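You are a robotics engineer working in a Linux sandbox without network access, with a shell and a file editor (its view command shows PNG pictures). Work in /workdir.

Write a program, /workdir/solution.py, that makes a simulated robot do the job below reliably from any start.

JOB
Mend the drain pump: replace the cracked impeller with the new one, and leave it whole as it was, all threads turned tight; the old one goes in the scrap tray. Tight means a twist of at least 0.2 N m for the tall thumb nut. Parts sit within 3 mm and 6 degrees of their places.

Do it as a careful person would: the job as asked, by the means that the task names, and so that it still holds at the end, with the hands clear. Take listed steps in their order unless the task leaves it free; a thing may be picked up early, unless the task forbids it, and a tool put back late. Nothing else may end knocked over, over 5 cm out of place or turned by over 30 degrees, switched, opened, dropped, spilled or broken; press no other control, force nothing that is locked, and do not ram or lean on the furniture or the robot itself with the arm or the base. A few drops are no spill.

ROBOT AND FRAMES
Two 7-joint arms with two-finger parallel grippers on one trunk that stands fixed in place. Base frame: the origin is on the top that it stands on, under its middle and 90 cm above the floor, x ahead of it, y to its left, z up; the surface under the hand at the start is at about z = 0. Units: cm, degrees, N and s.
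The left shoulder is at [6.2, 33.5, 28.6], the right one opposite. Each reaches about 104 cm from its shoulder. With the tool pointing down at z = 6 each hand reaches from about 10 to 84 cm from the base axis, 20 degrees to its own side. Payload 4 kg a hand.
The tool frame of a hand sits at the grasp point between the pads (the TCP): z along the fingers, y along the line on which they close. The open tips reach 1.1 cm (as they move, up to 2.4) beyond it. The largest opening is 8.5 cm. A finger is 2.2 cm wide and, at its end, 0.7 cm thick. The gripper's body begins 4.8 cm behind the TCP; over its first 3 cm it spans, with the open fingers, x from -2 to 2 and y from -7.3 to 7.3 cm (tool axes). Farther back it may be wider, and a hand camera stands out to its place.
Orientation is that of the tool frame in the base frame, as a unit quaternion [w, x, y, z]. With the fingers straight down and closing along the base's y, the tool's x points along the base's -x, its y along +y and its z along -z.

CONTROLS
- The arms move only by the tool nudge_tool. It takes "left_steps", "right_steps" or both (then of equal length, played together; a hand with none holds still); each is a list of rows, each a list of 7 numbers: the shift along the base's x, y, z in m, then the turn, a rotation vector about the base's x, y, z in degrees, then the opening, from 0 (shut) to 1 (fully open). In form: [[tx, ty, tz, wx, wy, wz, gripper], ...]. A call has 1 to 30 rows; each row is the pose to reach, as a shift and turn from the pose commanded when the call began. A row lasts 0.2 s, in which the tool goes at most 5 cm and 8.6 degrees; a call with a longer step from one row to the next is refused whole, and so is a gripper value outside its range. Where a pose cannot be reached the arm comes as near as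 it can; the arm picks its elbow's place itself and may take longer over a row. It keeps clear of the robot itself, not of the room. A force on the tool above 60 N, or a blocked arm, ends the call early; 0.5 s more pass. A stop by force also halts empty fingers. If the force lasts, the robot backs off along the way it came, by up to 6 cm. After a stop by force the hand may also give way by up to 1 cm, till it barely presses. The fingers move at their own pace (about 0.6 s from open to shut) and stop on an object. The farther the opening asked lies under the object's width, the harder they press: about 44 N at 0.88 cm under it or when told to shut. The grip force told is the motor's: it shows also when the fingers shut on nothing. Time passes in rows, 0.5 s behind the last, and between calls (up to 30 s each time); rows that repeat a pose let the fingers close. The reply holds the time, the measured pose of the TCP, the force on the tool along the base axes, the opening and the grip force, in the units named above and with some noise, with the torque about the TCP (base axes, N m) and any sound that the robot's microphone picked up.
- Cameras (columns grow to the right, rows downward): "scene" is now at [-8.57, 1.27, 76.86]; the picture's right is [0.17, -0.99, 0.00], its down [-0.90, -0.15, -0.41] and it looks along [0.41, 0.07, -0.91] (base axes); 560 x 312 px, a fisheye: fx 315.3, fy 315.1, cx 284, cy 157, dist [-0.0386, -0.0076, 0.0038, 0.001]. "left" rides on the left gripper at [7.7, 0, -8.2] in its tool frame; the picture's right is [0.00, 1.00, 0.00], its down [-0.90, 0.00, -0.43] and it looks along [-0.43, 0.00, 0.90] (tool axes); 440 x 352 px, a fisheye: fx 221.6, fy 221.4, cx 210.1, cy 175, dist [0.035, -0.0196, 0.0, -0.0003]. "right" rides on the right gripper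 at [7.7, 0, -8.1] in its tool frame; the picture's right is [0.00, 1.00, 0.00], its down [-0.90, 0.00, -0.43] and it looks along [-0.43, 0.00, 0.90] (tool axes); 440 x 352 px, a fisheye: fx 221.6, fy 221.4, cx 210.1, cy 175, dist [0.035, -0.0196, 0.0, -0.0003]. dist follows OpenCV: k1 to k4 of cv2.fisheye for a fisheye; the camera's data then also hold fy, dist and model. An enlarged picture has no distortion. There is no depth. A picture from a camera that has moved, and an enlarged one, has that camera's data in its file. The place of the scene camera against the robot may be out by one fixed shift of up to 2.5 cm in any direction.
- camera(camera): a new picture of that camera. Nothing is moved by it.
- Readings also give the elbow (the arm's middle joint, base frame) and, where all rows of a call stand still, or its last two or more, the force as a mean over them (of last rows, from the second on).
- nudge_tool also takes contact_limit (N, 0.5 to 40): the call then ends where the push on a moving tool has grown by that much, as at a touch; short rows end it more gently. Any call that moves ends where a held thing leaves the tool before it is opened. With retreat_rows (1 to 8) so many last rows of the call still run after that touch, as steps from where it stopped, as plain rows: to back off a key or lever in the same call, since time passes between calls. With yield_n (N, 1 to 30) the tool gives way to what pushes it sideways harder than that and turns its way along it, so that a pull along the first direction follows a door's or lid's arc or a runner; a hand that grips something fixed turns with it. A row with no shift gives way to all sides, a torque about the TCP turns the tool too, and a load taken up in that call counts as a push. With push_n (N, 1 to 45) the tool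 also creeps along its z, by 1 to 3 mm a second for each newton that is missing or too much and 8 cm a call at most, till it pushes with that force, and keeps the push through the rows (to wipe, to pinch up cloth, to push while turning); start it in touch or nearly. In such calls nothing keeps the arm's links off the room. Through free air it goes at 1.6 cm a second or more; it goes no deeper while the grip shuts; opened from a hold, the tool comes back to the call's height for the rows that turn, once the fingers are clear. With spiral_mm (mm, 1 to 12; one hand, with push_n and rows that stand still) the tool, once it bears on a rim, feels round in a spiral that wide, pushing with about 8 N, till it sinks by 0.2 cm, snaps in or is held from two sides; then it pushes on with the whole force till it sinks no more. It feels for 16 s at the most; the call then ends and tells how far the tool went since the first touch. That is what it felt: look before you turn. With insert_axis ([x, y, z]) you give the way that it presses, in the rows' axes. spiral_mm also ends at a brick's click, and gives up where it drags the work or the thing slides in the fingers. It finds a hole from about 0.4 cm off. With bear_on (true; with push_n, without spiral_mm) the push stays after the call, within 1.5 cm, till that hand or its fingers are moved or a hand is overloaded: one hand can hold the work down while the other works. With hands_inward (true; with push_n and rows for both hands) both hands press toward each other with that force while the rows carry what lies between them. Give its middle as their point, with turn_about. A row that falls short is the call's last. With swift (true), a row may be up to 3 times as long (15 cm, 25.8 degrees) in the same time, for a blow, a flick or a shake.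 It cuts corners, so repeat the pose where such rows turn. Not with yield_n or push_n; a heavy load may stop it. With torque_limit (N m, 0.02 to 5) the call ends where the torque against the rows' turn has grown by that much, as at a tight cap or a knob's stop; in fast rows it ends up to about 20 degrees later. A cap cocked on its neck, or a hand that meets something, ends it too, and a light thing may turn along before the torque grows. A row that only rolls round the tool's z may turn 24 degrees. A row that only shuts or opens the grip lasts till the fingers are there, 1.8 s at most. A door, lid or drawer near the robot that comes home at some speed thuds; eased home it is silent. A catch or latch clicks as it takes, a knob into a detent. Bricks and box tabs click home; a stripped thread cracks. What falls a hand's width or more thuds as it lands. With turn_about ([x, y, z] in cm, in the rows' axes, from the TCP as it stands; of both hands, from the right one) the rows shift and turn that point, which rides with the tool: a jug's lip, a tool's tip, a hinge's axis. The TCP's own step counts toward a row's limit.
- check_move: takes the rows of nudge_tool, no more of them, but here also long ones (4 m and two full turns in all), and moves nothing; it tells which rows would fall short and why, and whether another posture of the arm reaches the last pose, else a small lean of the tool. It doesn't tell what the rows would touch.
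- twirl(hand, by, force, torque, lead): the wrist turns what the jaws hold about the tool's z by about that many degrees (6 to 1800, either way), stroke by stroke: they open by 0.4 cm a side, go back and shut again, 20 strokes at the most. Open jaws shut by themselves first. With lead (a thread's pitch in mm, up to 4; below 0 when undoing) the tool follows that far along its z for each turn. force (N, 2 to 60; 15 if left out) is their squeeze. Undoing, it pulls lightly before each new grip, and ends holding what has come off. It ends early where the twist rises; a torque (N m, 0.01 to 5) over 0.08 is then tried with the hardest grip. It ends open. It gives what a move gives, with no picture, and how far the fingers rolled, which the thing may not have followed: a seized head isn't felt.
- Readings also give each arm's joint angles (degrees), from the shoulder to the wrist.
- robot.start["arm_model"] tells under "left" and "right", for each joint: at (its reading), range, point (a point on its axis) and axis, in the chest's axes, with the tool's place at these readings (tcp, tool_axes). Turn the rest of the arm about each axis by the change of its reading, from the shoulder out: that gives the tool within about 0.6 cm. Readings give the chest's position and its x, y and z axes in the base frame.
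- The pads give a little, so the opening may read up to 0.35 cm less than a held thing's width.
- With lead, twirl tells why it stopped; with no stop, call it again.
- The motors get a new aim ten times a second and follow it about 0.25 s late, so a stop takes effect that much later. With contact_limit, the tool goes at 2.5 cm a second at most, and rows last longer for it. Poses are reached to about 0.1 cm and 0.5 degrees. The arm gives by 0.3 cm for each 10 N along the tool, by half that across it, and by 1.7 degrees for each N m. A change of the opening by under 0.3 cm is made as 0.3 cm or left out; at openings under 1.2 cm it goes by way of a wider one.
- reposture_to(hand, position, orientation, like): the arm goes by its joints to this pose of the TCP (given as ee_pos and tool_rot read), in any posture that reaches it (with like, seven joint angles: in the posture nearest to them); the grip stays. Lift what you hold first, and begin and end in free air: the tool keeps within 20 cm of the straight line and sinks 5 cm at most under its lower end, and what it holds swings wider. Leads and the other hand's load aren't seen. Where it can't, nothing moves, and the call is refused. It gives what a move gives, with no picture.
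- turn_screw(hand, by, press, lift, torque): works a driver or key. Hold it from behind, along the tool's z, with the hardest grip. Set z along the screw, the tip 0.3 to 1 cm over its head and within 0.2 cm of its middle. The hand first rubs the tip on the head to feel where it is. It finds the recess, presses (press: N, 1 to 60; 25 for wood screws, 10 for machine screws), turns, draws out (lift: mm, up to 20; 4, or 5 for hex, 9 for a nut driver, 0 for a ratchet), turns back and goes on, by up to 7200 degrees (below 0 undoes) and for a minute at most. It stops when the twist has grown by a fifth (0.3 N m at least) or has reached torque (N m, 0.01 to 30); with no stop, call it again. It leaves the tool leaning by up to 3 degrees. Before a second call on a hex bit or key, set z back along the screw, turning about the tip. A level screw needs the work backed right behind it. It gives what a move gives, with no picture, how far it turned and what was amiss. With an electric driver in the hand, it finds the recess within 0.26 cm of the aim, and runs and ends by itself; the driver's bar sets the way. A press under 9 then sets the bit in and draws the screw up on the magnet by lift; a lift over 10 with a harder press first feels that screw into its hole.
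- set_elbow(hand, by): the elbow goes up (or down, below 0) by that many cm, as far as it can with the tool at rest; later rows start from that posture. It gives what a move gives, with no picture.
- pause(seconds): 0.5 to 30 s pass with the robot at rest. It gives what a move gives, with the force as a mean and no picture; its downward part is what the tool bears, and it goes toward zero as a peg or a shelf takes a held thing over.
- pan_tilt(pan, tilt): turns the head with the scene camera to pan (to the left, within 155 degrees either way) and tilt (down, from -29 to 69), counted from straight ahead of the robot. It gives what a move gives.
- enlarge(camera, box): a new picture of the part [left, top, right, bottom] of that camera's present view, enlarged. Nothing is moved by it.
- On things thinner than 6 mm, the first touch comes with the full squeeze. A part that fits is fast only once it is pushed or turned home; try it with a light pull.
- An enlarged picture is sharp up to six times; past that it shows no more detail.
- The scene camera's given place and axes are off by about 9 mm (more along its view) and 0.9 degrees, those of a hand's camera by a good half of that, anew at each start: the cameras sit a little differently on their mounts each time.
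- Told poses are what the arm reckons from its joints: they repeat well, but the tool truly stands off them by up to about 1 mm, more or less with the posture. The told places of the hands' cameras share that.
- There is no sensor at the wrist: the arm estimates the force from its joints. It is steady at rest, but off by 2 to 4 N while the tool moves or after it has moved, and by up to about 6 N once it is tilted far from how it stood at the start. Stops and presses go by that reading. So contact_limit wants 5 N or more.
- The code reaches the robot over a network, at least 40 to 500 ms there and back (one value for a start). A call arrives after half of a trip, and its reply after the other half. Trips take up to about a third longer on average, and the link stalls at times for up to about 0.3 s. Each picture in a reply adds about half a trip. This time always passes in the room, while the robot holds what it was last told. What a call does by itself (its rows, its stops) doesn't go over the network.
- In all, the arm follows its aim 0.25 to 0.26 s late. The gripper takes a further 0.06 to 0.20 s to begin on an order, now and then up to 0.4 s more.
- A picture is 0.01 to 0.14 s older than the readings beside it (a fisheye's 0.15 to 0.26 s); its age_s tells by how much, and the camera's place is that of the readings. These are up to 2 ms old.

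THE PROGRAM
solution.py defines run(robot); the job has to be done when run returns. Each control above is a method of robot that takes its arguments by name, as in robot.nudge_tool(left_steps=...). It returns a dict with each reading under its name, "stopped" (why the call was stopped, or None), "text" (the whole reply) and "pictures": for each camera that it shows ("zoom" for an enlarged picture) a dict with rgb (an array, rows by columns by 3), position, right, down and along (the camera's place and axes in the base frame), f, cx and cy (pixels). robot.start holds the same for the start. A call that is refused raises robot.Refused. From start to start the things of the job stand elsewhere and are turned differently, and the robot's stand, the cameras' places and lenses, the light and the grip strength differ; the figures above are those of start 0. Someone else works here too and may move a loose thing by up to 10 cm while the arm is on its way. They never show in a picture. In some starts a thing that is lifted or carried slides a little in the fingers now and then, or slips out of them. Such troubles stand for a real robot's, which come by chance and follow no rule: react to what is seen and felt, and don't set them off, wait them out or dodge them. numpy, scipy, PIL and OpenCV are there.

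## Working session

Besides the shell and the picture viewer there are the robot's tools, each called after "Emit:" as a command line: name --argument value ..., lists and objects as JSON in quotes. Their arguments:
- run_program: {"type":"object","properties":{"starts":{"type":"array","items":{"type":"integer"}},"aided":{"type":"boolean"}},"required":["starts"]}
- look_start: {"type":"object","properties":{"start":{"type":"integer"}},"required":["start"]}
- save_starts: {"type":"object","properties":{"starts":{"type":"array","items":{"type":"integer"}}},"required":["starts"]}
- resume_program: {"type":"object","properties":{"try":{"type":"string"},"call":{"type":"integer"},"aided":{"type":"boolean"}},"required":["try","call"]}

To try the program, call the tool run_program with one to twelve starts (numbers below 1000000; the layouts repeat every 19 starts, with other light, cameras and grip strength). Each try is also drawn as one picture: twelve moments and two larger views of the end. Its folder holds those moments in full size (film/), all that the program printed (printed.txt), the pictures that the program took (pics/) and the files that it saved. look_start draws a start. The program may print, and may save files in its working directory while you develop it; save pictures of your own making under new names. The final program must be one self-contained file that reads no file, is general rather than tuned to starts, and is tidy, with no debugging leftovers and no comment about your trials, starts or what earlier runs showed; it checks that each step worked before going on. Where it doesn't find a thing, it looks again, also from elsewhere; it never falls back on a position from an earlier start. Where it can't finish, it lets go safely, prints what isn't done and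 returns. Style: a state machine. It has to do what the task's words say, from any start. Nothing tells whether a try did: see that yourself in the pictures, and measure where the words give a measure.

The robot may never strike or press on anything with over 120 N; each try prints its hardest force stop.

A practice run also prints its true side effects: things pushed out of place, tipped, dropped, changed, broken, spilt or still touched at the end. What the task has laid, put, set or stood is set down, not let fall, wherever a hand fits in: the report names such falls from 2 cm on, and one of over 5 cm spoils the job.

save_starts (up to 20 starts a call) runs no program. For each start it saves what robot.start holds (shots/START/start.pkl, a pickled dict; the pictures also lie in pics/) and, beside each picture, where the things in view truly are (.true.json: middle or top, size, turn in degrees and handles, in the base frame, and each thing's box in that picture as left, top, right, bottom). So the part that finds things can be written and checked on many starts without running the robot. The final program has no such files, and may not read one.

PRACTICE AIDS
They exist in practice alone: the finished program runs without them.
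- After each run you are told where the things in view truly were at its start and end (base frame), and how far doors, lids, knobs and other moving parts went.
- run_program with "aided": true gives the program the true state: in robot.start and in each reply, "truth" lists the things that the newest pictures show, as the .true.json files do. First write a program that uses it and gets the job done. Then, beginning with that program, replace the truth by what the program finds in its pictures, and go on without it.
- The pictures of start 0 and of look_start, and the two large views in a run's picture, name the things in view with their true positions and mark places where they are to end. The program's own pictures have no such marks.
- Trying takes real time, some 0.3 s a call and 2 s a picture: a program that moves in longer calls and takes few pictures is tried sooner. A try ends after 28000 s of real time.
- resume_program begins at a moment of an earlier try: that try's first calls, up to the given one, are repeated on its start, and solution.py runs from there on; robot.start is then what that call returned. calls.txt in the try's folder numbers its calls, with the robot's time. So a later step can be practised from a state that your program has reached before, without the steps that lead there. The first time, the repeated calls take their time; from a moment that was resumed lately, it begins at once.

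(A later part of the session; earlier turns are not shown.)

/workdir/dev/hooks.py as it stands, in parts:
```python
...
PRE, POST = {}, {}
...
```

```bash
    def see_pump(self, part, reach=1.0):
        """Look at the pump round the seat of a part."""
        place = apply(self.bench.motor.pose @ part.seat, UP)
        return self.see(self.bench.motor, reach, (place, 5.5 if part in self.bench.nuts else 8.0))

    def see_part(self, part, reach=1.0):
        """Look at a part, or at the pump if the part is on it. What isn't there is noted as missing."""
        mounted = part.carrier is self.bench.motor
        self.missing = part.carrier if mounted else part
        return self.see_pump(part, reach) if mounted else self.see(part, reach)

    def see_load(self):
        """Measure how the part sits between the fingers. False if it can't be made out."""
        part = self.arm.load
        before, grain = part.offset, grain_of(part)
        view = self.eye.zoom(part.middle, part.size + 1.3)
        scene = self.bench.scene()

        def between_pads():
            return pose(apply(part.pose, part.grip.level * UP), turn_of(self.arm.pose))

        share = fit(view, part, scene, GRIPPED, between_pads(), grain)[0]
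        if share > 0.7 and abs((part.offset - before)[0, 3]) < 0.1:
            return True
        options = []
        for start in (before, part.offset):
            part.offset = start
            shifts = lattice(span(0.5, grain), 0, span(2.0, grain)).reshape(-1, 3) @ self.arm.pose[:3, :3].T
            part.pose = sweep(view, part, scene, shifts, grain)[1]
            options.append((fit(view, part, scene, SLIDING, between_pads(), 3 * grain)[0], part.offset))
        share, found = max(options, key=lambda option: option[0])
        part.offset = found if share > SURE else before
        return share > SURE

    def recognise(self, thing, spot, facing):
        """Zoom in on a spot, and try there every way in which the thing can lie."""
        view = self.eye.zoom(spot, thing.size + 2.5)
        ray = spot - view.eye
        ground = [other for other in self.bench.scene() if other is not self.arm]
        floor = max(0, view.eye[2] + ray[2] * cast(ground, view.eye, ray[None])[0][0])
        grain, options = grain_of(thing), []
        shifts = level_shifts(1.2 + 0.25 * thing.size, grain)
        for rest in thing.rests:
            middle = apply(rest, UP * thing.height / 2)
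            place = view.eye + ray * (floor + middle[2] - view.eye[2]) / ray[2]
            repeats = thing.repeats if abs(rest[2, 2]) > 0.999 else 360
            for turn in span(repeats / 2, np.degrees(1.5 * grain / thing.size)):
                thing.pose = pose(place, (facing + turn) * UP) @ pose(-middle) @ rest
                options.append(sweep(view, thing, self.bench.scene(), shifts, grain))
        fits = []
        for _, thing.pose in sorted(options, key=lambda option: -option[0])[:5]:
            share, count = fit(view, thing, self.bench.scene(), STANDING, pose(thing.middle), 2.5 * grain)
            fits.append(((share - 0.45) * count, share, thing.pose))
        _, share, found = max(fits, key=lambda option: option[0])
        thing.pose = found if share > SURE else None
        return share > SURE

    def find(self, thing):
        """Search for a thing, from one lookout after another."""
        last = thing.pose
        near = None if last is None else last[:3, 3]
        reference = last if last is not None else self.bench.motor.pose
        facing = 0 if reference is None else np.degrees(np.arctan2(reference[1, 0], reference[0, 0]))
        thing.carrier, thing.offset = None, None
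        start = self.arm.pose[:3, 3] if near is None else near
        for lookout in sorted(LOOKOUTS, key=lambda tool: norm((tool[:3, 3] - start)[:2])):
            if norm(lookout[:3, 3] - self.arm.pose[:3, 3]) > 1:
                self.travel(lookout, None if self.arm.load else FULL_OPENING)
            for spot in self.bench.likely_spots(self.eye.whole(), thing, near)[:3]:
                if self.recognise(thing, spot, facing):
                    return
        raise Stuck(f"can't find the {thing.name}")

    # ---- planning

    def places(self, part, goal, terrain):
        """Groups of poses that the part may take at its goal, the best group first."""
        turns = [spin(angle) for angle in range(0, 360, 20)]
        if goal == PARK:
            return [[pose(spot) @ turn for turn in turns] for spot in self.bench.free_spots(part, terrain)]
        if goal == SCRAP:
            return [[raised(self.bench.tray.pose, TRAY_FLOOR) @ turn for turn in turns]]
        seat = self.bench.motor.pose @ part.seat
        return [[seat] if part.repeats else [seat @ turn for turn in turns]]

    def plan_hold(self, part, goal, terrain):
        """The easiest hold that takes the part from where it is to the goal, or None."""
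        points, threading = hull(part.grip.gape), part in self.bench.nuts and goal == SEAT
        for places in self.places(part, goal, terrain):
            least, best = np.inf, None
            for tilt in [0] if threading else sorted(span(30, 10), key=abs):
                for turn in range(0, 360, 60 if part.repeats == 60 else 20):
                    hold = grasp(part, turn, tilt)
                    strain = terrain.strain(part.pose @ hold, points)
                    if strain < least and not threading:
                        strain += terrain.easiest([place @ hold for place in places], points)[0]
                    if strain < least:
                        least, best = strain, hold
            if best is not None:
                return best
        return None

    def plan_place(self, goal):
        """The easiest pose at the goal for the part as it is held, or None."""
        part = self.arm.load
        terrain, hold = Terrain(self.bench, part), inv(part.offset)
        if part in self.bench.nuts and goal == SEAT:
            return rolled(self.bench.motor.pose @ part.seat @ hold, ROLL) @ part.offset
        points = hull(part.grip.gape)
        for places in self.places(part, goal, terrain):
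            for spare in (0.0, 1.0, 5.0):
                strain, tool = terrain.easiest([raised(place @ hold, spare) for place in places], points)
                if strain < np.inf:
                    return raised(tool, -spare) @ part.offset
                if goal == SEAT:
                    break
        return None

    # ---- states

    def survey(self):
        """Take the idle hand out of the way, and find the board and what stands on it."""
        idle = Arm(self.robot, "left")
        x, y, z = idle.pose[:3, 3]
        idle.move(raised(idle.pose, max(0, 34 - z)), pose((0, max(0, 56 - y), max(0, 34 - z))) @ idle.pose)
        for lookout in LOOKOUTS:
            self.travel(lookout, FULL_OPENING)
            if self.bench.find_board(self.eye.whole()):
                break
        else:
            raise Stuck("can't find the board")
        for thing in (self.bench.motor, self.bench.tray, self.bench.new):
            self.find(thing)
        return self.calibrate

    def calibrate(self):
        """Look at the pump from four sides, to learn how the camera sits on the hand."""
        motor, views, places = self.bench.motor, [], []
        above, grain = tool_pose(apply(motor.pose, 20 * UP), 0), grain_of(motor)
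        for roll in (135, 45, -45, -135):
            self.travel(rolled(above, roll))
            view = self.eye.zoom(apply(motor.pose, 7 * UP), 10)
            before, scene = motor.pose, self.bench.scene()
            motor.pose = sweep(view, motor, scene, level_shifts(3, grain), grain)[1]
            if fit(view, motor, scene, (1, 1, 1, 0, 0, 5), pose(motor.middle), 0.8)[0] < SURE:
                self.count_try()
                self.find(motor)
                return self.calibrate
            views.append(view)
            places.append(motor.pose[:3, 3])
            motor.pose = raised(motor.pose, before[2, 3] - motor.pose[2, 3])
        middle = np.r_[np.mean(places, axis=0)[:2], BOARD_TOP]
        motor.pose = pose(middle, turn_of(motor.pose))
        shift = np.mean([(middle - place) @ view.camera[:3, :3] for view, place in zip(views, places)], axis=0)
        self.eye.error = self.eye.error @ pose(shift)
        if self.eye.calibrate(views, motor, self.bench.scene()) < SURE:
            self.count_try()
            self.eye.error = np.eye(4)
            return self.calibrate
        return self.choose

    def choose(self):
        """Strike off the tasks that are done, and go on with the first one that isn't."""
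        while self.tasks:
            part, goal = self.tasks[0]
            if goal == SEAT:
                done = part.carrier is self.bench.motor
            elif goal == SCRAP:
                done = self.bench.in_tray(part)
            else:
                done = part.middle[2] < 6 and norm((part.middle - self.bench.motor.middle)[:2]) > 10
            if not done:
                return self.approach
            self.tasks.pop(0)
            self.tries = 0
        return self.inspect

    def approach(self):
        """Plan a hold on the part, go above it and see whether it is there."""
        self.count_try()
        part, self.goal = self.tasks[0]
        if part in self.bench.nuts and part.carrier:
            self.hold = inv(part.pose) @ rolled(part.pose @ grasp(part, 0, 0), -ROLL)
        else:
            terrain = Terrain(self.bench, part)
            self.hold = self.plan_hold(part, self.goal, terrain)
            if self.hold is None:
                self.goal, self.hold = PARK, self.plan_hold(part, PARK, terrain)
            if self.hold is None:
                raise Stuck(f"no way to get at the {part.name}")
        before = part.middle
        if not self.travel(part.pose @ self.hold, part.grip.gape):
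            return self.approach
        if not self.see_part(part, 2.0):
            return self.search
        return self.grip if norm(part.middle - before) < 1.5 else self.approach

    def search(self):
        self.count_try()
        self.find(self.missing)
        return self.carry if self.arm.load else self.choose

    def grip(self):
        """Go down round the part, make sure that it is still there, and shut the jaws on it."""
        part, arm, before = self.part, self.arm, self.part.middle
        if not self.descend(part.pose @ self.hold):
            return self.approach
        if not self.see_part(part, 0.0) or norm(part.middle - before) > 0.5:
            return self.approach
        arm.move(part.pose @ self.hold)
        arm.jaws(part.grip.width - 1.2)
        if abs(arm.width - part.grip.width) > 0.3:
            arm.jaws(part.grip.gape)
            return self.approach
        return self.unscrew if part in self.bench.nuts and part.carrier else self.lift

    def comes_off(self):
        """Pull lightly on a gripped nut; if its thread holds, let it down again."""
        level = self.arm.level
        self.arm.lift(0.4)
        if self.arm.level > level + 0.13:
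            return True
        self.arm.lift(-0.4)
        return False

    def unscrew(self):
        nut, arm = self.part, self.arm
        hold = inv(arm.pose) @ nut.pose
        for stroke in range(1, 13):
            arm.twist(STROKE, STROKE_LEAD, nut.grip.width - 1.2)
            if abs(arm.width - nut.grip.width) > 0.3:
                break
            if stroke * STROKE_LEAD > 0.85 * THREAD_LENGTH and self.comes_off():
                nut.pose = arm.pose @ hold
                return self.lift
            arm.twist(-STROKE, 0, nut.grip.gape)
        arm.jaws(nut.grip.gape)
        return self.approach

    def lift(self):
        """Draw the gripped part straight up, off its stud or shaft if it is on one."""
        part, arm = self.part, self.arm
        carrier, offset, start = part.carrier, part.offset, arm.pose
        part.ride(arm)
        arm.load, self.misses = part, 0
        if arm.feel(raised(start, part.entry + 0.5), force=20):
            return self.carry
        arm.feel(start)
        self.let_go()
        part.carrier, part.offset = carrier, offset
        return self.approach

    def carry(self):
        """Take the part to above its goal, and see that the goal and the hold are as thought."""
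        part, bench = self.part, self.bench
        place = self.plan_place(self.goal)
        if place is None and self.goal == PARK:
            raise Stuck(f"no room for the {part.name}")
        if place is None or not self.travel(place @ inv(part.offset)):
            self.count_try()
            self.goal = PARK
            return self.carry
        if self.goal == PARK:
            bench.note_clutter(self.eye.whole())
        else:
            self.missing = bench.tray if self.goal == SCRAP else bench.motor
            if not (self.see(bench.tray, 2.0) if self.goal == SCRAP else self.see_pump(part, 2.0)):
                return self.search
        if not self.see_load() and self.goal == SEAT:
            self.goal = PARK
            return self.carry
        self.place = self.plan_place(self.goal)
        if self.place is None or norm((self.place - place)[:3, 3]) > 2.5:
            self.count_try()
            return self.carry
        return self.insert if self.goal == SEAT else self.set_down

    def set_down(self):
        """Lower the part until it touches, let go, and see that it stays."""
        part, arm = self.part, self.arm
        tool = self.place @ inv(part.offset)
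        if self.descend(raised(tool, 0.7)) and arm.feel(raised(tool, -0.5), pace=0.15):
            arm.feel(raised(tool, -6), pace=0.3)
        if arm.level > tool[2, 3] + 1.5:
            self.see_load()
            if part.pose[2, 3] > self.place[2, 3] + 1.5:
                self.count_try()
                self.bench.cluttered |= norm((GRID - self.place[:3, 3])[..., :2], axis=-1) < 2
                return self.carry
        self.let_go()
        part.pose = self.place
        self.travel(arm.pose)
        return self.choose if self.see_part(part) else self.search

    def insert(self):
        """Line the part up just above its stud or shaft, and feel it down."""
        part, arm, motor = self.part, self.arm, self.bench.motor
        seat = inv(motor.pose) @ self.place

        def tool(height):
            return raised(motor.pose @ seat @ inv(part.offset), height)

        self.descend(tool(part.entry + 0.5))
        for _ in range(3):
            if not (self.see_load() and self.see_pump(part, 0.0)):
                self.count_try()
                return self.carry
            off = norm((tool(part.entry + 0.5) - arm.pose)[:3, 3])
            arm.move(tool(part.entry + 0.5), pace=0.5)
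            if off < 0.25:
                break
        arm.feel(tool(-0.3), pace=0.15)
        short = arm.level - tool(0)[2, 3]
        if part in self.bench.nuts and 0.2 < short < 1.0:
            return self.screw
        if part is self.bench.cap and abs(short) < 0.4:
            return self.press
        if abs(short) < 0.25:
            return self.confirm
        self.count_try()
        self.misses += 1
        arm.feel(tool(part.entry + 0.5), force=20)
        if self.misses < 3:
            return self.insert
        self.goal = PARK
        return self.carry

    def press(self):
        """Push the cap until it snaps home."""
        arm, pushed, level = self.arm, 0.0, self.arm.level
        while "snap" not in arm.reply["text"] and pushed < 1.5:
            arm.lift(-0.2)
            pushed += 0.2
        snapped = "snap" in arm.reply["text"]
        arm.lift(pushed - (level - arm.level))
        if snapped:
            return self.confirm
        self.count_try()
        return self.lift

    def screw(self):
        """Start the nut on its thread, run it down and tighten it."""
        nut, arm, shut = self.part, self.arm, self.part.grip.width - 1.2
        for _ in range(3):
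            arm.lift(-0.12)
            arm.twist(-STROKE, -STROKE_LEAD, shut, torque_limit=TIGHT)
            if arm.reply["stopped"] or not self.comes_off():
                break
            arm.twist(STROKE, 0, shut)
            arm.feel(raised(arm.pose, -1), pace=0.15)
        else:
            self.count_try()
            self.goal = PARK
            return self.lift
        arm.load = None
        nut.mount(self.bench.motor)
        for _ in range(10):
            arm.twist(ROLL - arm.roll, 0, nut.grip.gape)
            if arm.twist(-STROKE, -STROKE_LEAD, shut, torque_limit=TIGHT):
                break
        return self.tighten

    def tighten(self):
        arm = self.arm
        arm.jaws(self.part.grip.gape)
        arm.twist(60 - arm.roll, 0, self.part.grip.gape)
        arm.read(self.robot.twirl(hand=arm.side, by=90, torque=TIGHT, lead=10 * THREAD_PITCH))
        arm.jaws(self.part.grip.gape)
        return self.confirm

    def confirm(self):
        """Let go of a part that has gone home, and see that it sits in its place."""
        part, motor = self.part, self.bench.motor
        if self.arm.load:
            self.let_go()
        part.mount(motor)
        self.arm.move(raised(self.arm.pose, 4.5))
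        self.see_pump(part, 0.0)
        view = self.eye.zoom(part.middle, part.size + 1)
        share = fit(view, part, self.bench.scene(), (0.05, 0.05, 0.5, 0, 0, 2), pose(part.middle), 0.4)[0]
        if share > SURE and norm((part.offset - part.seat)[:3, 3]) < 0.25:
            part.mount(motor)
            return self.choose
        raise Stuck(f"the {part.name} doesn't sit right")

    def recover(self):
        """A part has slipped out: take the hand away and search for the part."""
        self.missing, self.arm.load = self.arm.load, None
        self.missing.ride(None)
        self.travel(self.arm.pose)
        return self.search

    def inspect(self):
        """Make sure that the cracked impeller still lies in the tray."""
        bench = self.bench
        self.travel(min(LOOKOUTS, key=lambda tool: norm(tool[:3, 3] - bench.tray.middle)), FULL_OPENING)
        for thing in (bench.tray, bench.old):
            if not self.see(thing):
                self.find(thing)
        if bench.in_tray(bench.old):
            return None
        self.tasks.append((bench.old, SCRAP))
        return self.choose

    def give_up(self):
        """Set down whatever is in the hand, and take the hand away."""
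        arm = self.arm
        try:
            if arm.load:
                place = self.plan_place(PARK)
                if place is not None:
                    self.travel(place @ inv(arm.load.offset))
                arm.feel(raised(arm.pose, -arm.level), pace=0.3)
                self.let_go()
        except Slipped:
            arm.load = None
        arm.jaws(max(arm.opening, arm.width + 1))
        self.travel(raised(arm.pose, max(0, 25 - arm.level)))


def run(robot):
    Repair(robot).run()
EOF
cat > ../dev/hooks.py <<'EOF'


# ======================================================================= development hooks
import builtins, pickle, time, os, traceback
np.set_printoptions(precision=2, suppress=True, linewidth=200)
_log = open('log.txt', 'a')
def L(*a): builtins.print(*a, file=_log, flush=True)
DEV = dict(n=0, truth=[], rep=None, calls=0, depth=0)
def _tname(t):
    n = t.name
    return {'pump': 'pump motor', 'housing': 'pump housing'}.get(n, 'tall thumb nut' if 'nut' in n else n)
def _cmp(t):
    if t.offset is None: return 'none'
    c = t.middle; s = f'at {c}'
    tilt = angle_between(UP, t.pose[:3, 2])
    s += ' yaw %.1f tilt %.1f' % (np.degrees(np.arctan2(t.pose[1, 0], t.pose[0, 0])), tilt)
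    ts = [x for x in DEV['truth'] if x['name'] == _tname(t) and 'centre' in x]
    if ts:
        x = min(ts, key=lambda x: norm(np.array(x['centre']) - c))
        s += f" | err {c - np.array(x['centre'])} true yaw {x['yaw'] + 90:.0f} tilt {x['tilt']}"
    return s
class Spy:
    def __init__(s, robot): s._r = robot; s.start = robot.start; s.Refused = robot.Refused
    def __getattr__(s, name):
        f = getattr(s._r, name)
        def call(**kw):
            DEV['calls'] += 1
            try: r = f(**kw)
            except s.Refused as e:
                L('   REFUSED', name, e, kw); raise
            if r.get('pictures') and 'truth' in r: DEV['truth'] = r['truth']
            r.pop('truth', None)
            if 'right_ee_pos' in r:
                side = 'left' if 'left_steps' in kw else 'right'; k = side + '_'
                rows = kw.get(k + 'steps'); ex = {a: b for a, b in kw.items() if 'steps' not in a}
                what = f"{len(rows)}r {np.array(rows[-1][:3]) * 100} {np.array(rows[-1][3:6]).round(1)} g{rows[-1][6] * 8.5:.1f}" if rows else name
                known = ('clock', 'left_', 'right_', 'chest', 'head ', 'right joints', 'left joints', 'stops so far')
                extra = [l[:260] for l in r['text'].split('\n') if l.strip() and not l.startswith(known)]
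                L(f"   .{DEV['calls']} t{r['clock']:.0f} {what} {ex or ''} -> p{r[k + 'ee_pos']} F{r[k + 'wrist_force']} Tz{r[k + 'ft_torque'][2]} w{r[k + 'gripper_width']} J7 {r[k + 'joint angles'][6]:.0f} J3 {r[k + 'joint angles'][2]:.0f}", *extra)
            return r
        return call
def _overlay(view, thing, scene, tag):
    im = view.picture['rgb'][:, :, ::-1].copy()
    if thing is not None and thing.offset is not None:
        for u, v in view.project(outline(view, thing, scene).points): cv2.circle(im, (int(u * 16), int(v * 16)), 10, (0, 255, 0), -1, cv2.LINE_AA, 4)
    cv2.imwrite(f"o{DEV['n']:03d}_{tag}.jpg", im, [cv2.IMWRITE_JPEG_QUALITY, 90])
_view = Eye.view
def _view2(self, reply):
    v = _view(self, reply); DEV['n'] += 1; DEV['view'] = v; b = DEV['rep'].bench
    st = {t.name: (None if t.carrier is None else t.carrier.name, t.offset) for t in b.things}
    pickle.dump(dict(picture=v.picture, camera=v.camera, tool=self.arm.pose, width=self.arm.width, truth=DEV['truth'], state=st,
                     board=b.board.solids[0].corners if b.board.solids else None), open(f"p{DEV['n']:03d}.pkl", 'wb'))
    if v.picture.get('model') == 'fisheye': _overlay(v, None, None, 'whole')
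    return v
Eye.view = _view2
_fit = fit
def fit(view, thing, scene, slack, frame, reach):
    r = _fit(view, thing, scene, slack, frame, reach); DEV['fits'] = DEV.get('fits', []) + [f'{r[0]:.2f}/{r[1]}']; DEV['last'] = thing
    return r
def _wrap_look(name):
    f = getattr(Repair, name)
    def g(self, *a, **k):
        DEV['fits'] = []; t0 = time.process_time()
        r = f(self, *a, **k); thing = a[0] if a else self.arm.load
        extra = ''
        if name == 'see_load':
            H = thing.offset; extra = f' inhand {H[:3, 3]} turn {turn_of(H @ self.hold)} planned {inv(self.hold)[:3, 3]}'
        L(f"  #{DEV['n']} {name} {thing.name} {r} {' '.join(DEV['fits'])} {_cmp(thing)}{extra} cpu {time.process_time() - t0:.1f}")
        _overlay(DEV['view'], thing, self.bench.scene(), name + '_' + thing.name.replace(' ', ''))
        return r
    setattr(Repair, name, g)
for _n in ('see', 'see_load', 'recognise'): _wrap_look(_n)
def _wrap_state(name):
    f = getattr(Repair, name)
    def g(self):
        DEV['fits'] = []
        L(f"== {name} [{self.tasks[0][0].name + ' ' + self.tasks[0][1] if self.tasks else ''}] goal {self.goal} tries {self.tries} t {self.arm.reply['clock']:.0f} call {DEV['calls']}")
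        for pre in PRE.get(name, ()): pre(self)
        try: r = f(self)
        except Exception as e:
            L('  !!', repr(e))
            if not isinstance(e, (Slipped, Stuck)): L(traceback.format_exc())
            raise
        if name == 'calibrate': L('  error', self.eye.error[:3, 3], turn_of(self.eye.error), DEV['fits'], _cmp(self.bench.motor))
        if name == 'confirm': L('  confirm', DEV['fits'], _cmp(self.part))
        for post in POST.get(name, ()): post(self)
        return r
    g.__name__ = name
    setattr(Repair, name, g)
PRE, POST = {}, {}
for _n in 'survey calibrate approach search grip unscrew lift carry set_down insert press screw tighten confirm recover inspect give_up'.split():
    if hasattr(Repair, _n): _wrap_state(_n)
def print(*a): builtins.print(*a); L('PRINT', *a)
def run(robot):
    DEV['rep'] = rep = Repair(Spy(robot))
    rep.run(); L('END', rep.arm.reply['clock'], 'cpu', time.process_time())
EOF
cat > ../tools/mk.sh <<'EOF'
#!/bin/bash
# mk.sh [extra dev files]: builds solution.py; "final" builds it without hooks
cd /workdir
cat src/[1-9]_*.py > dev/final.py
if [ "$1" == final ]; then cp dev/final.py solution.py; else cat dev/final.py dev/hooks.py "$@" > solution.py; fi
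python3 -m py_compile solution.py && wc -l dev/final.py
EOF
chmod +x ../tools/mk.sh; ../tools/mk.sh
cat > ../dev/t2.py <<'EOF'
# offline test of the survey on stored wide pictures
from final import *
import pickle,time,sys
np.set_printoptions(precision=2,suppress=True,linewidth=170)
class R: pass
for s in (1,2,3,5,6,10,14,17):
    r=pickle.load(open(f'../runs/005_start{s}/wide.pkl','rb')); rob=R(); rob.start=pickle.load(open(f'../shots/{s}/start.pkl','rb'))
    rep=Repair(rob); b=rep.bench; v=rep.eye.view(r); rep.eye.zoom=lambda *a: v
    t0=time.time(); ok=b.find_board(v); print(s,ok,b.board.pose[:2,3],turn_of(b.board.pose),b.board.solids[0].corners[1],[t['centre'] for t in r['truth'] if 'board' in t['name']])
    for th,nm in ((b.motor,'pump motor'),(b.tray,'scrap tray'),(b.new,'new impeller')):
        sp=b.likely_spots(v,th,None); t1=time.time()
        ok=rep.recognise(th,sp[0],0)
        print('   ',nm,len(sp),np.array(sp[:3])[:,:2].ravel(),ok,ok and th.middle,ok and turn_of(th.pose)[2].round(1),[(t['centre'],t['yaw']) for t in r['truth'] if t['name']==nm],'%.1f'%(time.time()-t1))
    b.note_clutter(v); print('   clutter',(b.cluttered&(Terrain(b,None).inset>1)).sum(),'%.1f'%(time.time()-t0))
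EOF
cd ../dev; python3 t2.py
```

```text
1266 dev/final.py
1 True [29.25 11.36] [ 0.    0.   89.77] [43.52 14.69  0.9 ] [[29.5, 11.0, 0.5]]
    pump motor 4 [ 29.1  11.7  23.1 -34.2  50.4 -29.4] True [27.81 11.42  5.4 ] -0.3 [([28.5, 11.0, 5.4], -90.0)] 5.9
    scrap tray 2 [23.1 30.6 43.5 56.1] True [23.17 30.57  2.3 ] -0.2 [] 0.7
    new impeller 15 [ 25.2 -19.5  45.9 -18.   22.5  13.5] True [ 25.69 -19.35   1.8 ] -0.3 [([26.5, -20.0, 1.8], -90.0)] 0.3
   clutter 320 7.8
2 True [29.62 10.93] [0.   0.   0.33] [14.42 44.01  0.9 ] [[29.5, 11.0, 0.5]]
    pump motor 4 [ 29.7  11.4  23.7 -34.2  51.9 -31.2] True [28.46 11.04  5.4 ] 0.3 [([28.5, 11.0, 5.4], -90.0)] 5.6
    scrap tray 2 [23.4 30.6 44.4 57. ] True [23.48 30.26  2.3 ] 0.9 [] 1.1
    new impeller 11 [ 26.1 -20.7  46.8 -18.6  47.1  -3.9] True [ 26.56 -20.46   1.8 ] -0.0 [([26.5, -20.0, 1.8], -90.0)] 0.5
   clutter 371 8.2
3 True [34.27 11.74] [0.   0.   0.22] [14.32 43.81  0.9 ] [[34.5, 11.0, 0.5]]
    pump motor 3 [ 33.9  11.7  51.9 -28.8  28.5 -36.3] True [33.19 11.37  5.4 ] -0.1 [([33.5, 11.0, 5.4], -90.0)] 4.6
    scrap tray 2 [28.5 30.9 34.5 58.5] True [28.34 30.74  2.3 ] 0.4 [] 0.7
    new impeller 10 [ 30.6 -19.5  50.7   6.6  51.3  -4.2] True [ 31.19 -19.66   1.8 ] -0.2 [([31.5, -20.0, 1.8], -90.0)] 0.4
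   clutter 212 6.5
5 True [29.1  10.35] [ 0.  0. 90.] [43.35 14.1   0.9 ] [[29.5, 11.0, 0.5]]
    pump motor 3 [ 29.4  10.5  51.  -30.9  49.2  54. ] True [27.93 10.48  5.4 ] -0.3 [([28.5, 11.0, 5.4], -90.0)] 4.1
    scrap tray 1 [23.4 29.7] True [23.42 29.78  2.3 ] -0.7 [] 0.7
    new impeller 11 [ 25.2 -21.   45.9 -19.2  46.2  -4.5] True [ 25.74 -20.64   1.8 ] 1.0 [([26.5, -20.0, 1.8], -90.0)] 0.3
   clutter 240 6.0
6 True [29.01 11.72] [ 0.   0.  88.9] [42.84 13.96  0.9 ] [[29.2, 11.5, 0.5]]
    pump motor 3 [ 29.1  11.7  22.8 -33.6  50.1 -30. ] True [27.85 11.55  5.4 ] -1.4 [([28.2, 11.5, 5.4], -90.0)] 6.5
    scrap tray 1 [23.4 30.6] True [23.7  30.82  2.3 ] -1.4 [] 1.1
    new impeller 10 [ 24.6 -19.2  45.6  -3.9  45.3 -18. ] True [ 25.12 -18.94   1.8 ] -1.0 [([26.0, -19.5, 1.8], -90.0)] 0.5
   clutter 244 9.2
10 True [33.56 15.88] [ 0.    0.   89.27] [42.31 13.63  0.9 ] [[33.2, 16.4, 0.5]]
    pump motor 4 [ 32.1  13.2  56.7  58.8  29.1 -33.3] True [32.28 15.89  5.4 ] -0.8 [([32.2, 16.5, 5.4], -91.0)] 6.7
    scrap tray 1 [27.9 35.1] True [28.08 34.13  2.3 ] -0.8 [([27.3, 35.5, 2.3], -91.0)] 1.3
    new impeller 11 [ 29.7 -14.4  51.   10.5  51.  -11.1] True [ 30.06 -14.43   1.8 ] -1.9 [([29.9, -14.5, 1.8], -91.0)] 0.4
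   clutter 144 9.4
14 True [29.55 15.75] [ 0.  0. 90.] [43.65 13.95  0.9 ] [[29.5, 16.0, 0.5]]
    pump motor 3 [ 29.1  13.2  24.  -33.3  51.  -28.8] True [28.39 16.04  5.4 ] 0.1 [([28.5, 16.0, 5.4], -90.0)] 6.8
    scrap tray 1 [23.4 36. ] True [23.56 35.2   2.3 ] 0.6 [] 1.3
    new impeller 8 [ 25.8 -15.6  46.5 -13.2  46.8   1.5] True [ 26.28 -15.43   1.8 ] -1.0 [([26.5, -15.0, 1.8], -90.0)] 0.6
   clutter 322 9.8
17 True [27.44 11.03] [ 0.    0.   89.12] [43.82 14.21  0.9 ] [[28.0, 11.4, 0.5]]
    pump motor 3 [ 28.2  11.4  51.  -30.6  51.   54.3] True [26.44 11.25  5.4 ] -0.9 [([27.0, 11.5, 5.4], -91.0)] 5.2
    scrap tray 2 [21.9 30.6 43.8 56.1] True [21.93 30.58  2.3 ] -0.2 [] 1.0
    new impeller 9 [ 23.4 -20.1  46.2  -3.9  45.9 -18.6] True [ 23.85 -20.01   1.8 ] 3.3 [([24.4, -19.5, 1.8], -91.0)] 0.5
   clutter 366 7.8
```

```bash
cd /workdir; cat > dev/x1.py <<'EOF'
def _t1(rep):
    for i in range(3): rep.robot.pause(seconds=1.5)
PRE['tighten']=[_t1]
EOF
tools/mk.sh dev/x1.py
```

```text
1266 dev/final.py
```

Emit:
run_program --starts '[0,3,10,17]' --aided true

```text
start 0: the program ran to its end; ended at 573 s after 292 calls; force stops 0; side effects: none; picture: runs/008_start0/film.png
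truly, at the start (base frame, cm): pump motor middle [28.5, 11.0, 5.4], turned -90.0 degrees; new impeller middle [26.5, -20.0, 1.8], turned -90.0 degrees; pump housing middle [28.6, 11.0, 10.4], turned -90.0 degrees; shaft cap middle [28.5, 11.0, 9.9], turned -90.0 degrees; tall thumb nut middle [33.9, 11.0, 9.9], turned -90.0 degrees; tall thumb nut middle [26.2, 15.9, 9.9], turned -90.0 degrees; tall thumb nut middle [26.2, 6.1, 9.9], turned -90.0 degrees; cracked impeller middle [28.5, 11.0, 8.2], turned -90.0 degrees; scrap top [23.5, 30.0, 1.3], turned -90.0 degrees; starch trigger middle [40.4, 60.3, 18.1], turned to -0.0 degrees (shut 0.0, open 20.0); stain remover trigger middle [56.5, 59.7, 18.1], turned to -0.0 degrees (shut 0.0, open 20.0); starch spray bottle middle [43.9, 61.0, 11.6], turned -170.0 degrees; iron heat dial middle [57.5, 28.5, 7.9], turned to 0.0 degrees (shut 0.0, open 270.0); stain remover spray bottle middle [59.9, 60.9, 11.6], turned -160.0 degrees; leaflet middle [54.0, -12.8, 13.7], turned -90.0 degrees; blue project board middle [29.5, 11.0, 0.5], turned -90.0 degrees
truly, at the end (base frame, cm): pump motor middle [28.5, 10.9, 5.4], turned -91.0 degrees; new impeller middle [26.5, -20.1, 1.8], turned -90.0 degrees; pump housing middle [28.8, -13.7, 4.2], turned -132.0 degrees; shaft cap middle [22.0, -2.8, 1.7], turned -110.0 degrees; tall thumb nut middle [28.6, -2.8, 3.2], turned -11.0 degrees; tall thumb nut middle [40.0, 2.0, 3.2], turned -19.0 degrees; tall thumb nut middle [39.8, 19.9, 3.2], turned -10.0 degrees; cracked impeller middle [23.8, 30.0, 2.2], turned -51.0 degrees; scrap top [23.5, 29.9, 1.3], turned -90.0 degrees; starch trigger middle [40.4, 60.3, 18.1], turned to -0.0 degrees (shut 0.0, open 20.0); stain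 remover trigger middle [56.5, 59.7, 18.1], turned to -0.0 degrees (shut 0.0, open 20.0); starch spray bottle middle [43.9, 61.0, 11.6], turned -170.0 degrees; stain remover spray bottle middle [59.9, 60.9, 11.6], turned -160.0 degrees; leaflet middle [54.0, -12.8, 13.7], turned -90.0 degrees; steamer lid middle [50.0, -41.7, 15.5], turned to -0.0 degrees (shut 0.0, open 95.0); steamer switch middle [50.0, -35.7, 5.6], turned to -0.0 degrees (shut 0.0, open 50.0)
truly, parts that move: starch trigger turns from 0 (shut) to 20 (open) degrees: -0 at the start, -0 to -0 on the way, -0 at the end; stain remover trigger turns from 0 (shut) to 20 (open) degrees: -0 at the start, -0 to -0 on the way, -0 at the end; iron heat dial turns from 0 (shut) to 270 (open) degrees: 0 at the start, 0 to 0 on the way, 0 at the end; steamer lid turns from 0 (shut) to 95 (open) degrees: -0 at the start, -0 to -0 on the way, -0 at the end; steamer switch turns from 0 (shut) to 50 (open) degrees: -0 at the start, -0 to -0 on the way, -0 at the end
Stopping: too many tries with the new impeller
Not done: the new impeller is not fitted.
Not done: the shaft cap is not fitted.
Not done: the housing is not fitted.
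Not done: the thumb nut 3 is not fitted.
Not done: the thumb nut 2 is not fitted.
Not done: the thumb nut 1 is not fitted.

start 3: the program ran to its end; ended at 165 s after 96 calls; force stops 0; side effects: none; picture: runs/008_start3/film.png
truly, at the start (base frame, cm): pump motor middle [33.5, 11.0, 5.4], turned -90.0 degrees; new impeller middle [31.5, -20.0, 1.8], turned -90.0 degrees; pump housing middle [33.6, 11.0, 10.4], turned -90.0 degrees; tall thumb nut middle [38.9, 11.0, 9.9], turned -90.0 degrees; tall thumb nut middle [31.2, 15.9, 9.9], turned -90.0 degrees; tall thumb nut middle [31.2, 6.1, 9.9], turned -90.0 degrees; scrap top [28.5, 30.0, 1.3], turned -90.0 degrees; starch trigger middle [45.4, 60.3, 18.1], turned to -0.0 degrees (shut 0.0, open 20.0); stain remover trigger middle [61.5, 59.7, 18.1], turned to -0.0 degrees (shut 0.0, open 20.0); starch spray bottle middle [48.9, 61.0, 11.6], turned -170.0 degrees; iron heat dial middle [62.5, 28.5, 7.9], turned to 0.0 degrees (shut 0.0, open 270.0); leaflet middle [59.0, -12.8, 13.7], turned -90.0 degrees; stain remover spray bottle middle [64.9, 60.9, 11.6], turned -160.0 degrees; blue project board middle [34.5, 11.0, 0.5], turned -90.0 degrees; iron middle [62.5, 30.0, 7.6], turned -90.0 degrees; clothes brush middle [31.0, 61.0, 1.8], turned -176.0 degrees
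truly, at the end (base frame, cm): pump motor middle [38.6, 11.7, 5.4], turned -90.0 degrees; new impeller middle [31.4, -20.0, 1.8], turned -90.0 degrees; pump housing middle [38.7, 11.7, 10.4], turned -90.0 degrees; tall thumb nut middle [44.0, 11.8, 10.4], turned 84.0 degrees; tall thumb nut middle [36.3, 16.6, 9.9], turned -90.0 degrees; tall thumb nut middle [36.4, 6.8, 9.9], turned -90.0 degrees; scrap top [28.4, 30.0, 1.3], turned -90.0 degrees; starch trigger middle [45.4, 60.3, 18.1], turned to -0.0 degrees (shut 0.0, open 20.0); stain remover trigger middle [61.5, 59.7, 18.1], turned to -0.0 degrees (shut 0.0, open 20.0); starch spray bottle middle [48.9, 61.0, 11.6], turned -170.0 degrees; steamer lid middle [55.0, -41.7, 15.5], turned to -0.0 degrees (shut 0.0, open 95.0); stain remover spray bottle middle [64.9, 60.9, 11.6], turned -160.0 degrees; lint roller middle [27.0, -45.0, 2.6], turned -85.0 degrees; garment steamer middle [52.1, -45.4, 11.8], turned -90.0 degrees; steamer switch middle [55.0, -35.7, 5.6], turned to -0.0 degrees (shut 0.0, open 50.0); clothes brush middle [31.0, 61.0, 1.8], turned -176.0 degrees
truly, parts that move: starch trigger turns from 0 (shut) to 20 (open) degrees: -0 at the start, -0 to -0 on the way, -0 at the end; stain remover trigger turns from 0 (shut) to 20 (open) degrees: -0 at the start, -0 to -0 on the way, -0 at the end; iron heat dial turns from 0 (shut) to 270 (open) degrees: 0 at the start, 0 to 0 on the way, 0 at the end; steamer lid turns from 0 (shut) to 95 (open) degrees: -0 at the start, -0 to -0 on the way, -0 at the end; steamer switch turns from 0 (shut) to 50 (open) degrees: -0 at the start, -0 to -0 on the way, -0 at the end
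Stopping: can't find the thumb nut 1
Not done: the thumb nut 1 is not set aside.
Not done: the thumb nut 2 is not set aside.
Not done: the thumb nut 3 is not set aside.
Not done: the housing is not set aside.
Not done: the shaft cap is not set aside.
Not done: the cracked impeller is not put in the scrap tray.
Not done: the new impeller is not fitted.
Not done: the shaft cap is not fitted.
Not done: the housing is not fitted.
Not done: the thumb nut 3 is not fitted.
Not done: the thumb nut 2 is not fitted.
Not done: the thumb nut 1 is not fitted.

start 10: the program ran to its end; ended at 476 s after 177 calls; force stops 0; side effects: none; picture: runs/008_start10/film.png
truly, at the start (base frame, cm): pump motor middle [32.2, 16.5, 5.4], turned -91.0 degrees; new impeller middle [29.9, -14.5, 1.8], turned -91.0 degrees; pump housing middle [32.2, 16.5, 10.4], turned -91.0 degrees; tall thumb nut middle [37.6, 16.4, 9.9], turned -91.0 degrees; tall thumb nut middle [29.9, 21.4, 9.9], turned -91.0 degrees; tall thumb nut middle [29.8, 11.6, 9.9], turned -91.0 degrees; scrap top [27.3, 35.5, 1.3], turned -91.0 degrees; starch trigger middle [45.4, 65.3, 18.1], turned to -0.0 degrees (shut 0.0, open 20.0); starch spray bottle middle [48.9, 66.0, 11.6], turned -170.0 degrees; stain remover trigger middle [61.5, 64.7, 18.1], turned to -0.0 degrees (shut 0.0, open 20.0); leaflet middle [59.0, -7.8, 13.7], turned -90.0 degrees; scrap tray middle [27.3, 35.5, 2.3], turned -91.0 degrees; iron heat dial middle [62.5, 33.5, 7.9], turned to 0.0 degrees (shut 0.0, open 270.0); clothes brush middle [31.0, 66.0, 1.8], turned -176.0 degrees; blue project board middle [33.2, 16.4, 0.5], turned -91.0 degrees; stain remover spray bottle middle [64.9, 65.9, 11.6], turned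 -160.0 degrees
truly, at the end (base frame, cm): pump motor middle [32.2, 16.4, 5.4], turned -90.0 degrees; new impeller middle [29.9, -14.6, 1.8], turned -91.0 degrees; pump housing middle [39.9, -3.0, 4.2], turned -101.0 degrees; shaft cap middle [32.2, 16.4, 9.9], turned -90.0 degrees; tall thumb nut middle [42.7, 6.6, 3.2], turned -33.0 degrees; tall thumb nut middle [25.2, 3.3, 3.2], turned -8.0 degrees; tall thumb nut middle [32.2, 3.3, 3.2], turned -14.0 degrees; cracked impeller middle [32.3, 16.4, 8.2], turned -90.0 degrees; scrap top [27.4, 35.5, 1.3], turned -91.0 degrees; starch trigger middle [45.4, 65.3, 18.1], turned to -0.0 degrees (shut 0.0, open 20.0); leaflet middle [59.0, -7.8, 13.7], turned -90.0 degrees; stain remover trigger middle [61.5, 64.7, 18.1], turned to -0.0 degrees (shut 0.0, open 20.0); starch spray bottle middle [48.9, 66.0, 11.6], turned -170.0 degrees; blue project board middle [33.2, 16.4, 0.5], turned -91.0 degrees; iron plug middle [72.8, 0.0, 17.2], turned -90.0 degrees; clothes brush middle [31.0, 66.0, 1.8], turned -176.0 degrees
truly, parts that move: starch trigger turns from 0 (shut) to 20 (open) degrees: -0 at the start, -0 to -0 on the way, -0 at the end; stain remover trigger turns from 0 (shut) to 20 (open) degrees: -0 at the start, -0 to -0 on the way, -0 at the end; iron heat dial turns from 0 (shut) to 270 (open) degrees: 0 at the start, 0 to 0 on the way, 0 at the end; steamer lid turns from 0 (shut) to 95 (open) degrees: -0 at the start, -0 to -0 on the way, -0 at the end; steamer switch turns from 0 (shut) to 50 (open) degrees: -0 at the start, -0 to -0 on the way, -0 at the end
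Stopping: no room for the housing
Not done: the housing is not set aside.
Not done: the shaft cap is not set aside.
Not done: the cracked impeller is not put in the scrap tray.
Not done: the new impeller is not fitted.
Not done: the shaft cap is not fitted.
Not done: the housing is not fitted.
Not done: the thumb nut 3 is not fitted.
Not done: the thumb nut 2 is not fitted.
Not done: the thumb nut 1 is not fitted.

start 17: the program ran to its end; ended at 530 s after 254 calls; force stops 0; side effects: none; picture: runs/008_start17/film.png
truly, at the start (base frame, cm): pump motor middle [27.0, 11.5, 5.4], turned -91.0 degrees; new impeller middle [24.4, -19.5, 1.8], turned -91.0 degrees; pump housing middle [27.1, 11.5, 10.4], turned -91.0 degrees; shaft cap middle [27.0, 11.5, 9.9], turned -91.0 degrees; tall thumb nut middle [32.4, 11.4, 9.9], turned -91.0 degrees; tall thumb nut middle [24.8, 16.4, 9.9], turned -91.0 degrees; tall thumb nut middle [24.6, 6.6, 9.9], turned -91.0 degrees; cracked impeller middle [27.0, 11.5, 8.2], turned -91.0 degrees; scrap top [22.3, 30.5, 1.3], turned -91.0 degrees; starch trigger middle [40.4, 60.3, 18.1], turned to -0.0 degrees (shut 0.0, open 20.0); stain remover trigger middle [56.5, 59.7, 18.1], turned to -0.0 degrees (shut 0.0, open 20.0); blue project board middle [28.0, 11.4, 0.5], turned -91.0 degrees; starch spray bottle middle [43.9, 61.0, 11.6], turned -170.0 degrees; leaflet middle [54.0, -12.8, 13.7], turned -90.0 degrees; iron heat dial middle [57.5, 28.5, 7.9], turned to 0.0 degrees (shut 0.0, open 270.0); iron plug middle [67.8, -5.0, 17.2], turned -90.0 degrees
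truly, at the end (base frame, cm): pump motor middle [27.1, 11.4, 5.4], turned -91.0 degrees; new impeller middle [24.5, -19.5, 1.8], turned -91.0 degrees; pump housing middle [33.5, -12.7, 4.2], turned -130.0 degrees; shaft cap middle [38.4, 21.2, 1.7], turned -88.0 degrees; tall thumb nut middle [27.1, -2.1, 3.2], turned -9.0 degrees; tall thumb nut middle [20.0, -1.8, 3.2], turned -58.0 degrees; tall thumb nut middle [34.5, -2.1, 3.2], turned -30.0 degrees; cracked impeller middle [35.5, 27.3, 1.8], turned -60.0 degrees; scrap top [22.4, 30.5, 1.3], turned -91.0 degrees; starch trigger middle [40.4, 60.3, 18.1], turned to -0.0 degrees (shut 0.0, open 20.0); stain remover trigger middle [56.5, 59.7, 18.1], turned to -0.0 degrees (shut 0.0, open 20.0); starch spray bottle middle [43.9, 61.0, 11.6], turned -170.0 degrees; scrap tray middle [22.4, 30.5, 2.3], turned -91.0 degrees; iron heat dial middle [57.5, 28.5, 7.9], turned to 0.0 degrees (shut 0.0, open 270.0); blue project board middle [28.0, 11.4, 0.5], turned -91.0 degrees; stain remover spray bottle middle [59.9, 60.9, 11.6], turned -160.0 degrees
truly, parts that move: starch trigger turns from 0 (shut) to 20 (open) degrees: -0 at the start, -0 to -0 on the way, -0 at the end; stain remover trigger turns from 0 (shut) to 20 (open) degrees: -0 at the start, -0 to -0 on the way, -0 at the end; iron heat dial turns from 0 (shut) to 270 (open) degrees: 0 at the start, 0 to 0 on the way, 0 at the end; steamer lid turns from 0 (shut) to 95 (open) degrees: -0 at the start, -0 to -0 on the way, -0 at the end
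Stopping: too many tries with the cracked impeller
Not done: the cracked impeller is not put in the scrap tray.
Not done: the new impeller is not fitted.
Not done: the shaft cap is not fitted.
Not done: the housing is not fitted.
Not done: the thumb nut 3 is not fitted.
Not done: the thumb nut 2 is not fitted.
Not done: the thumb nut 1 is not fitted.
```

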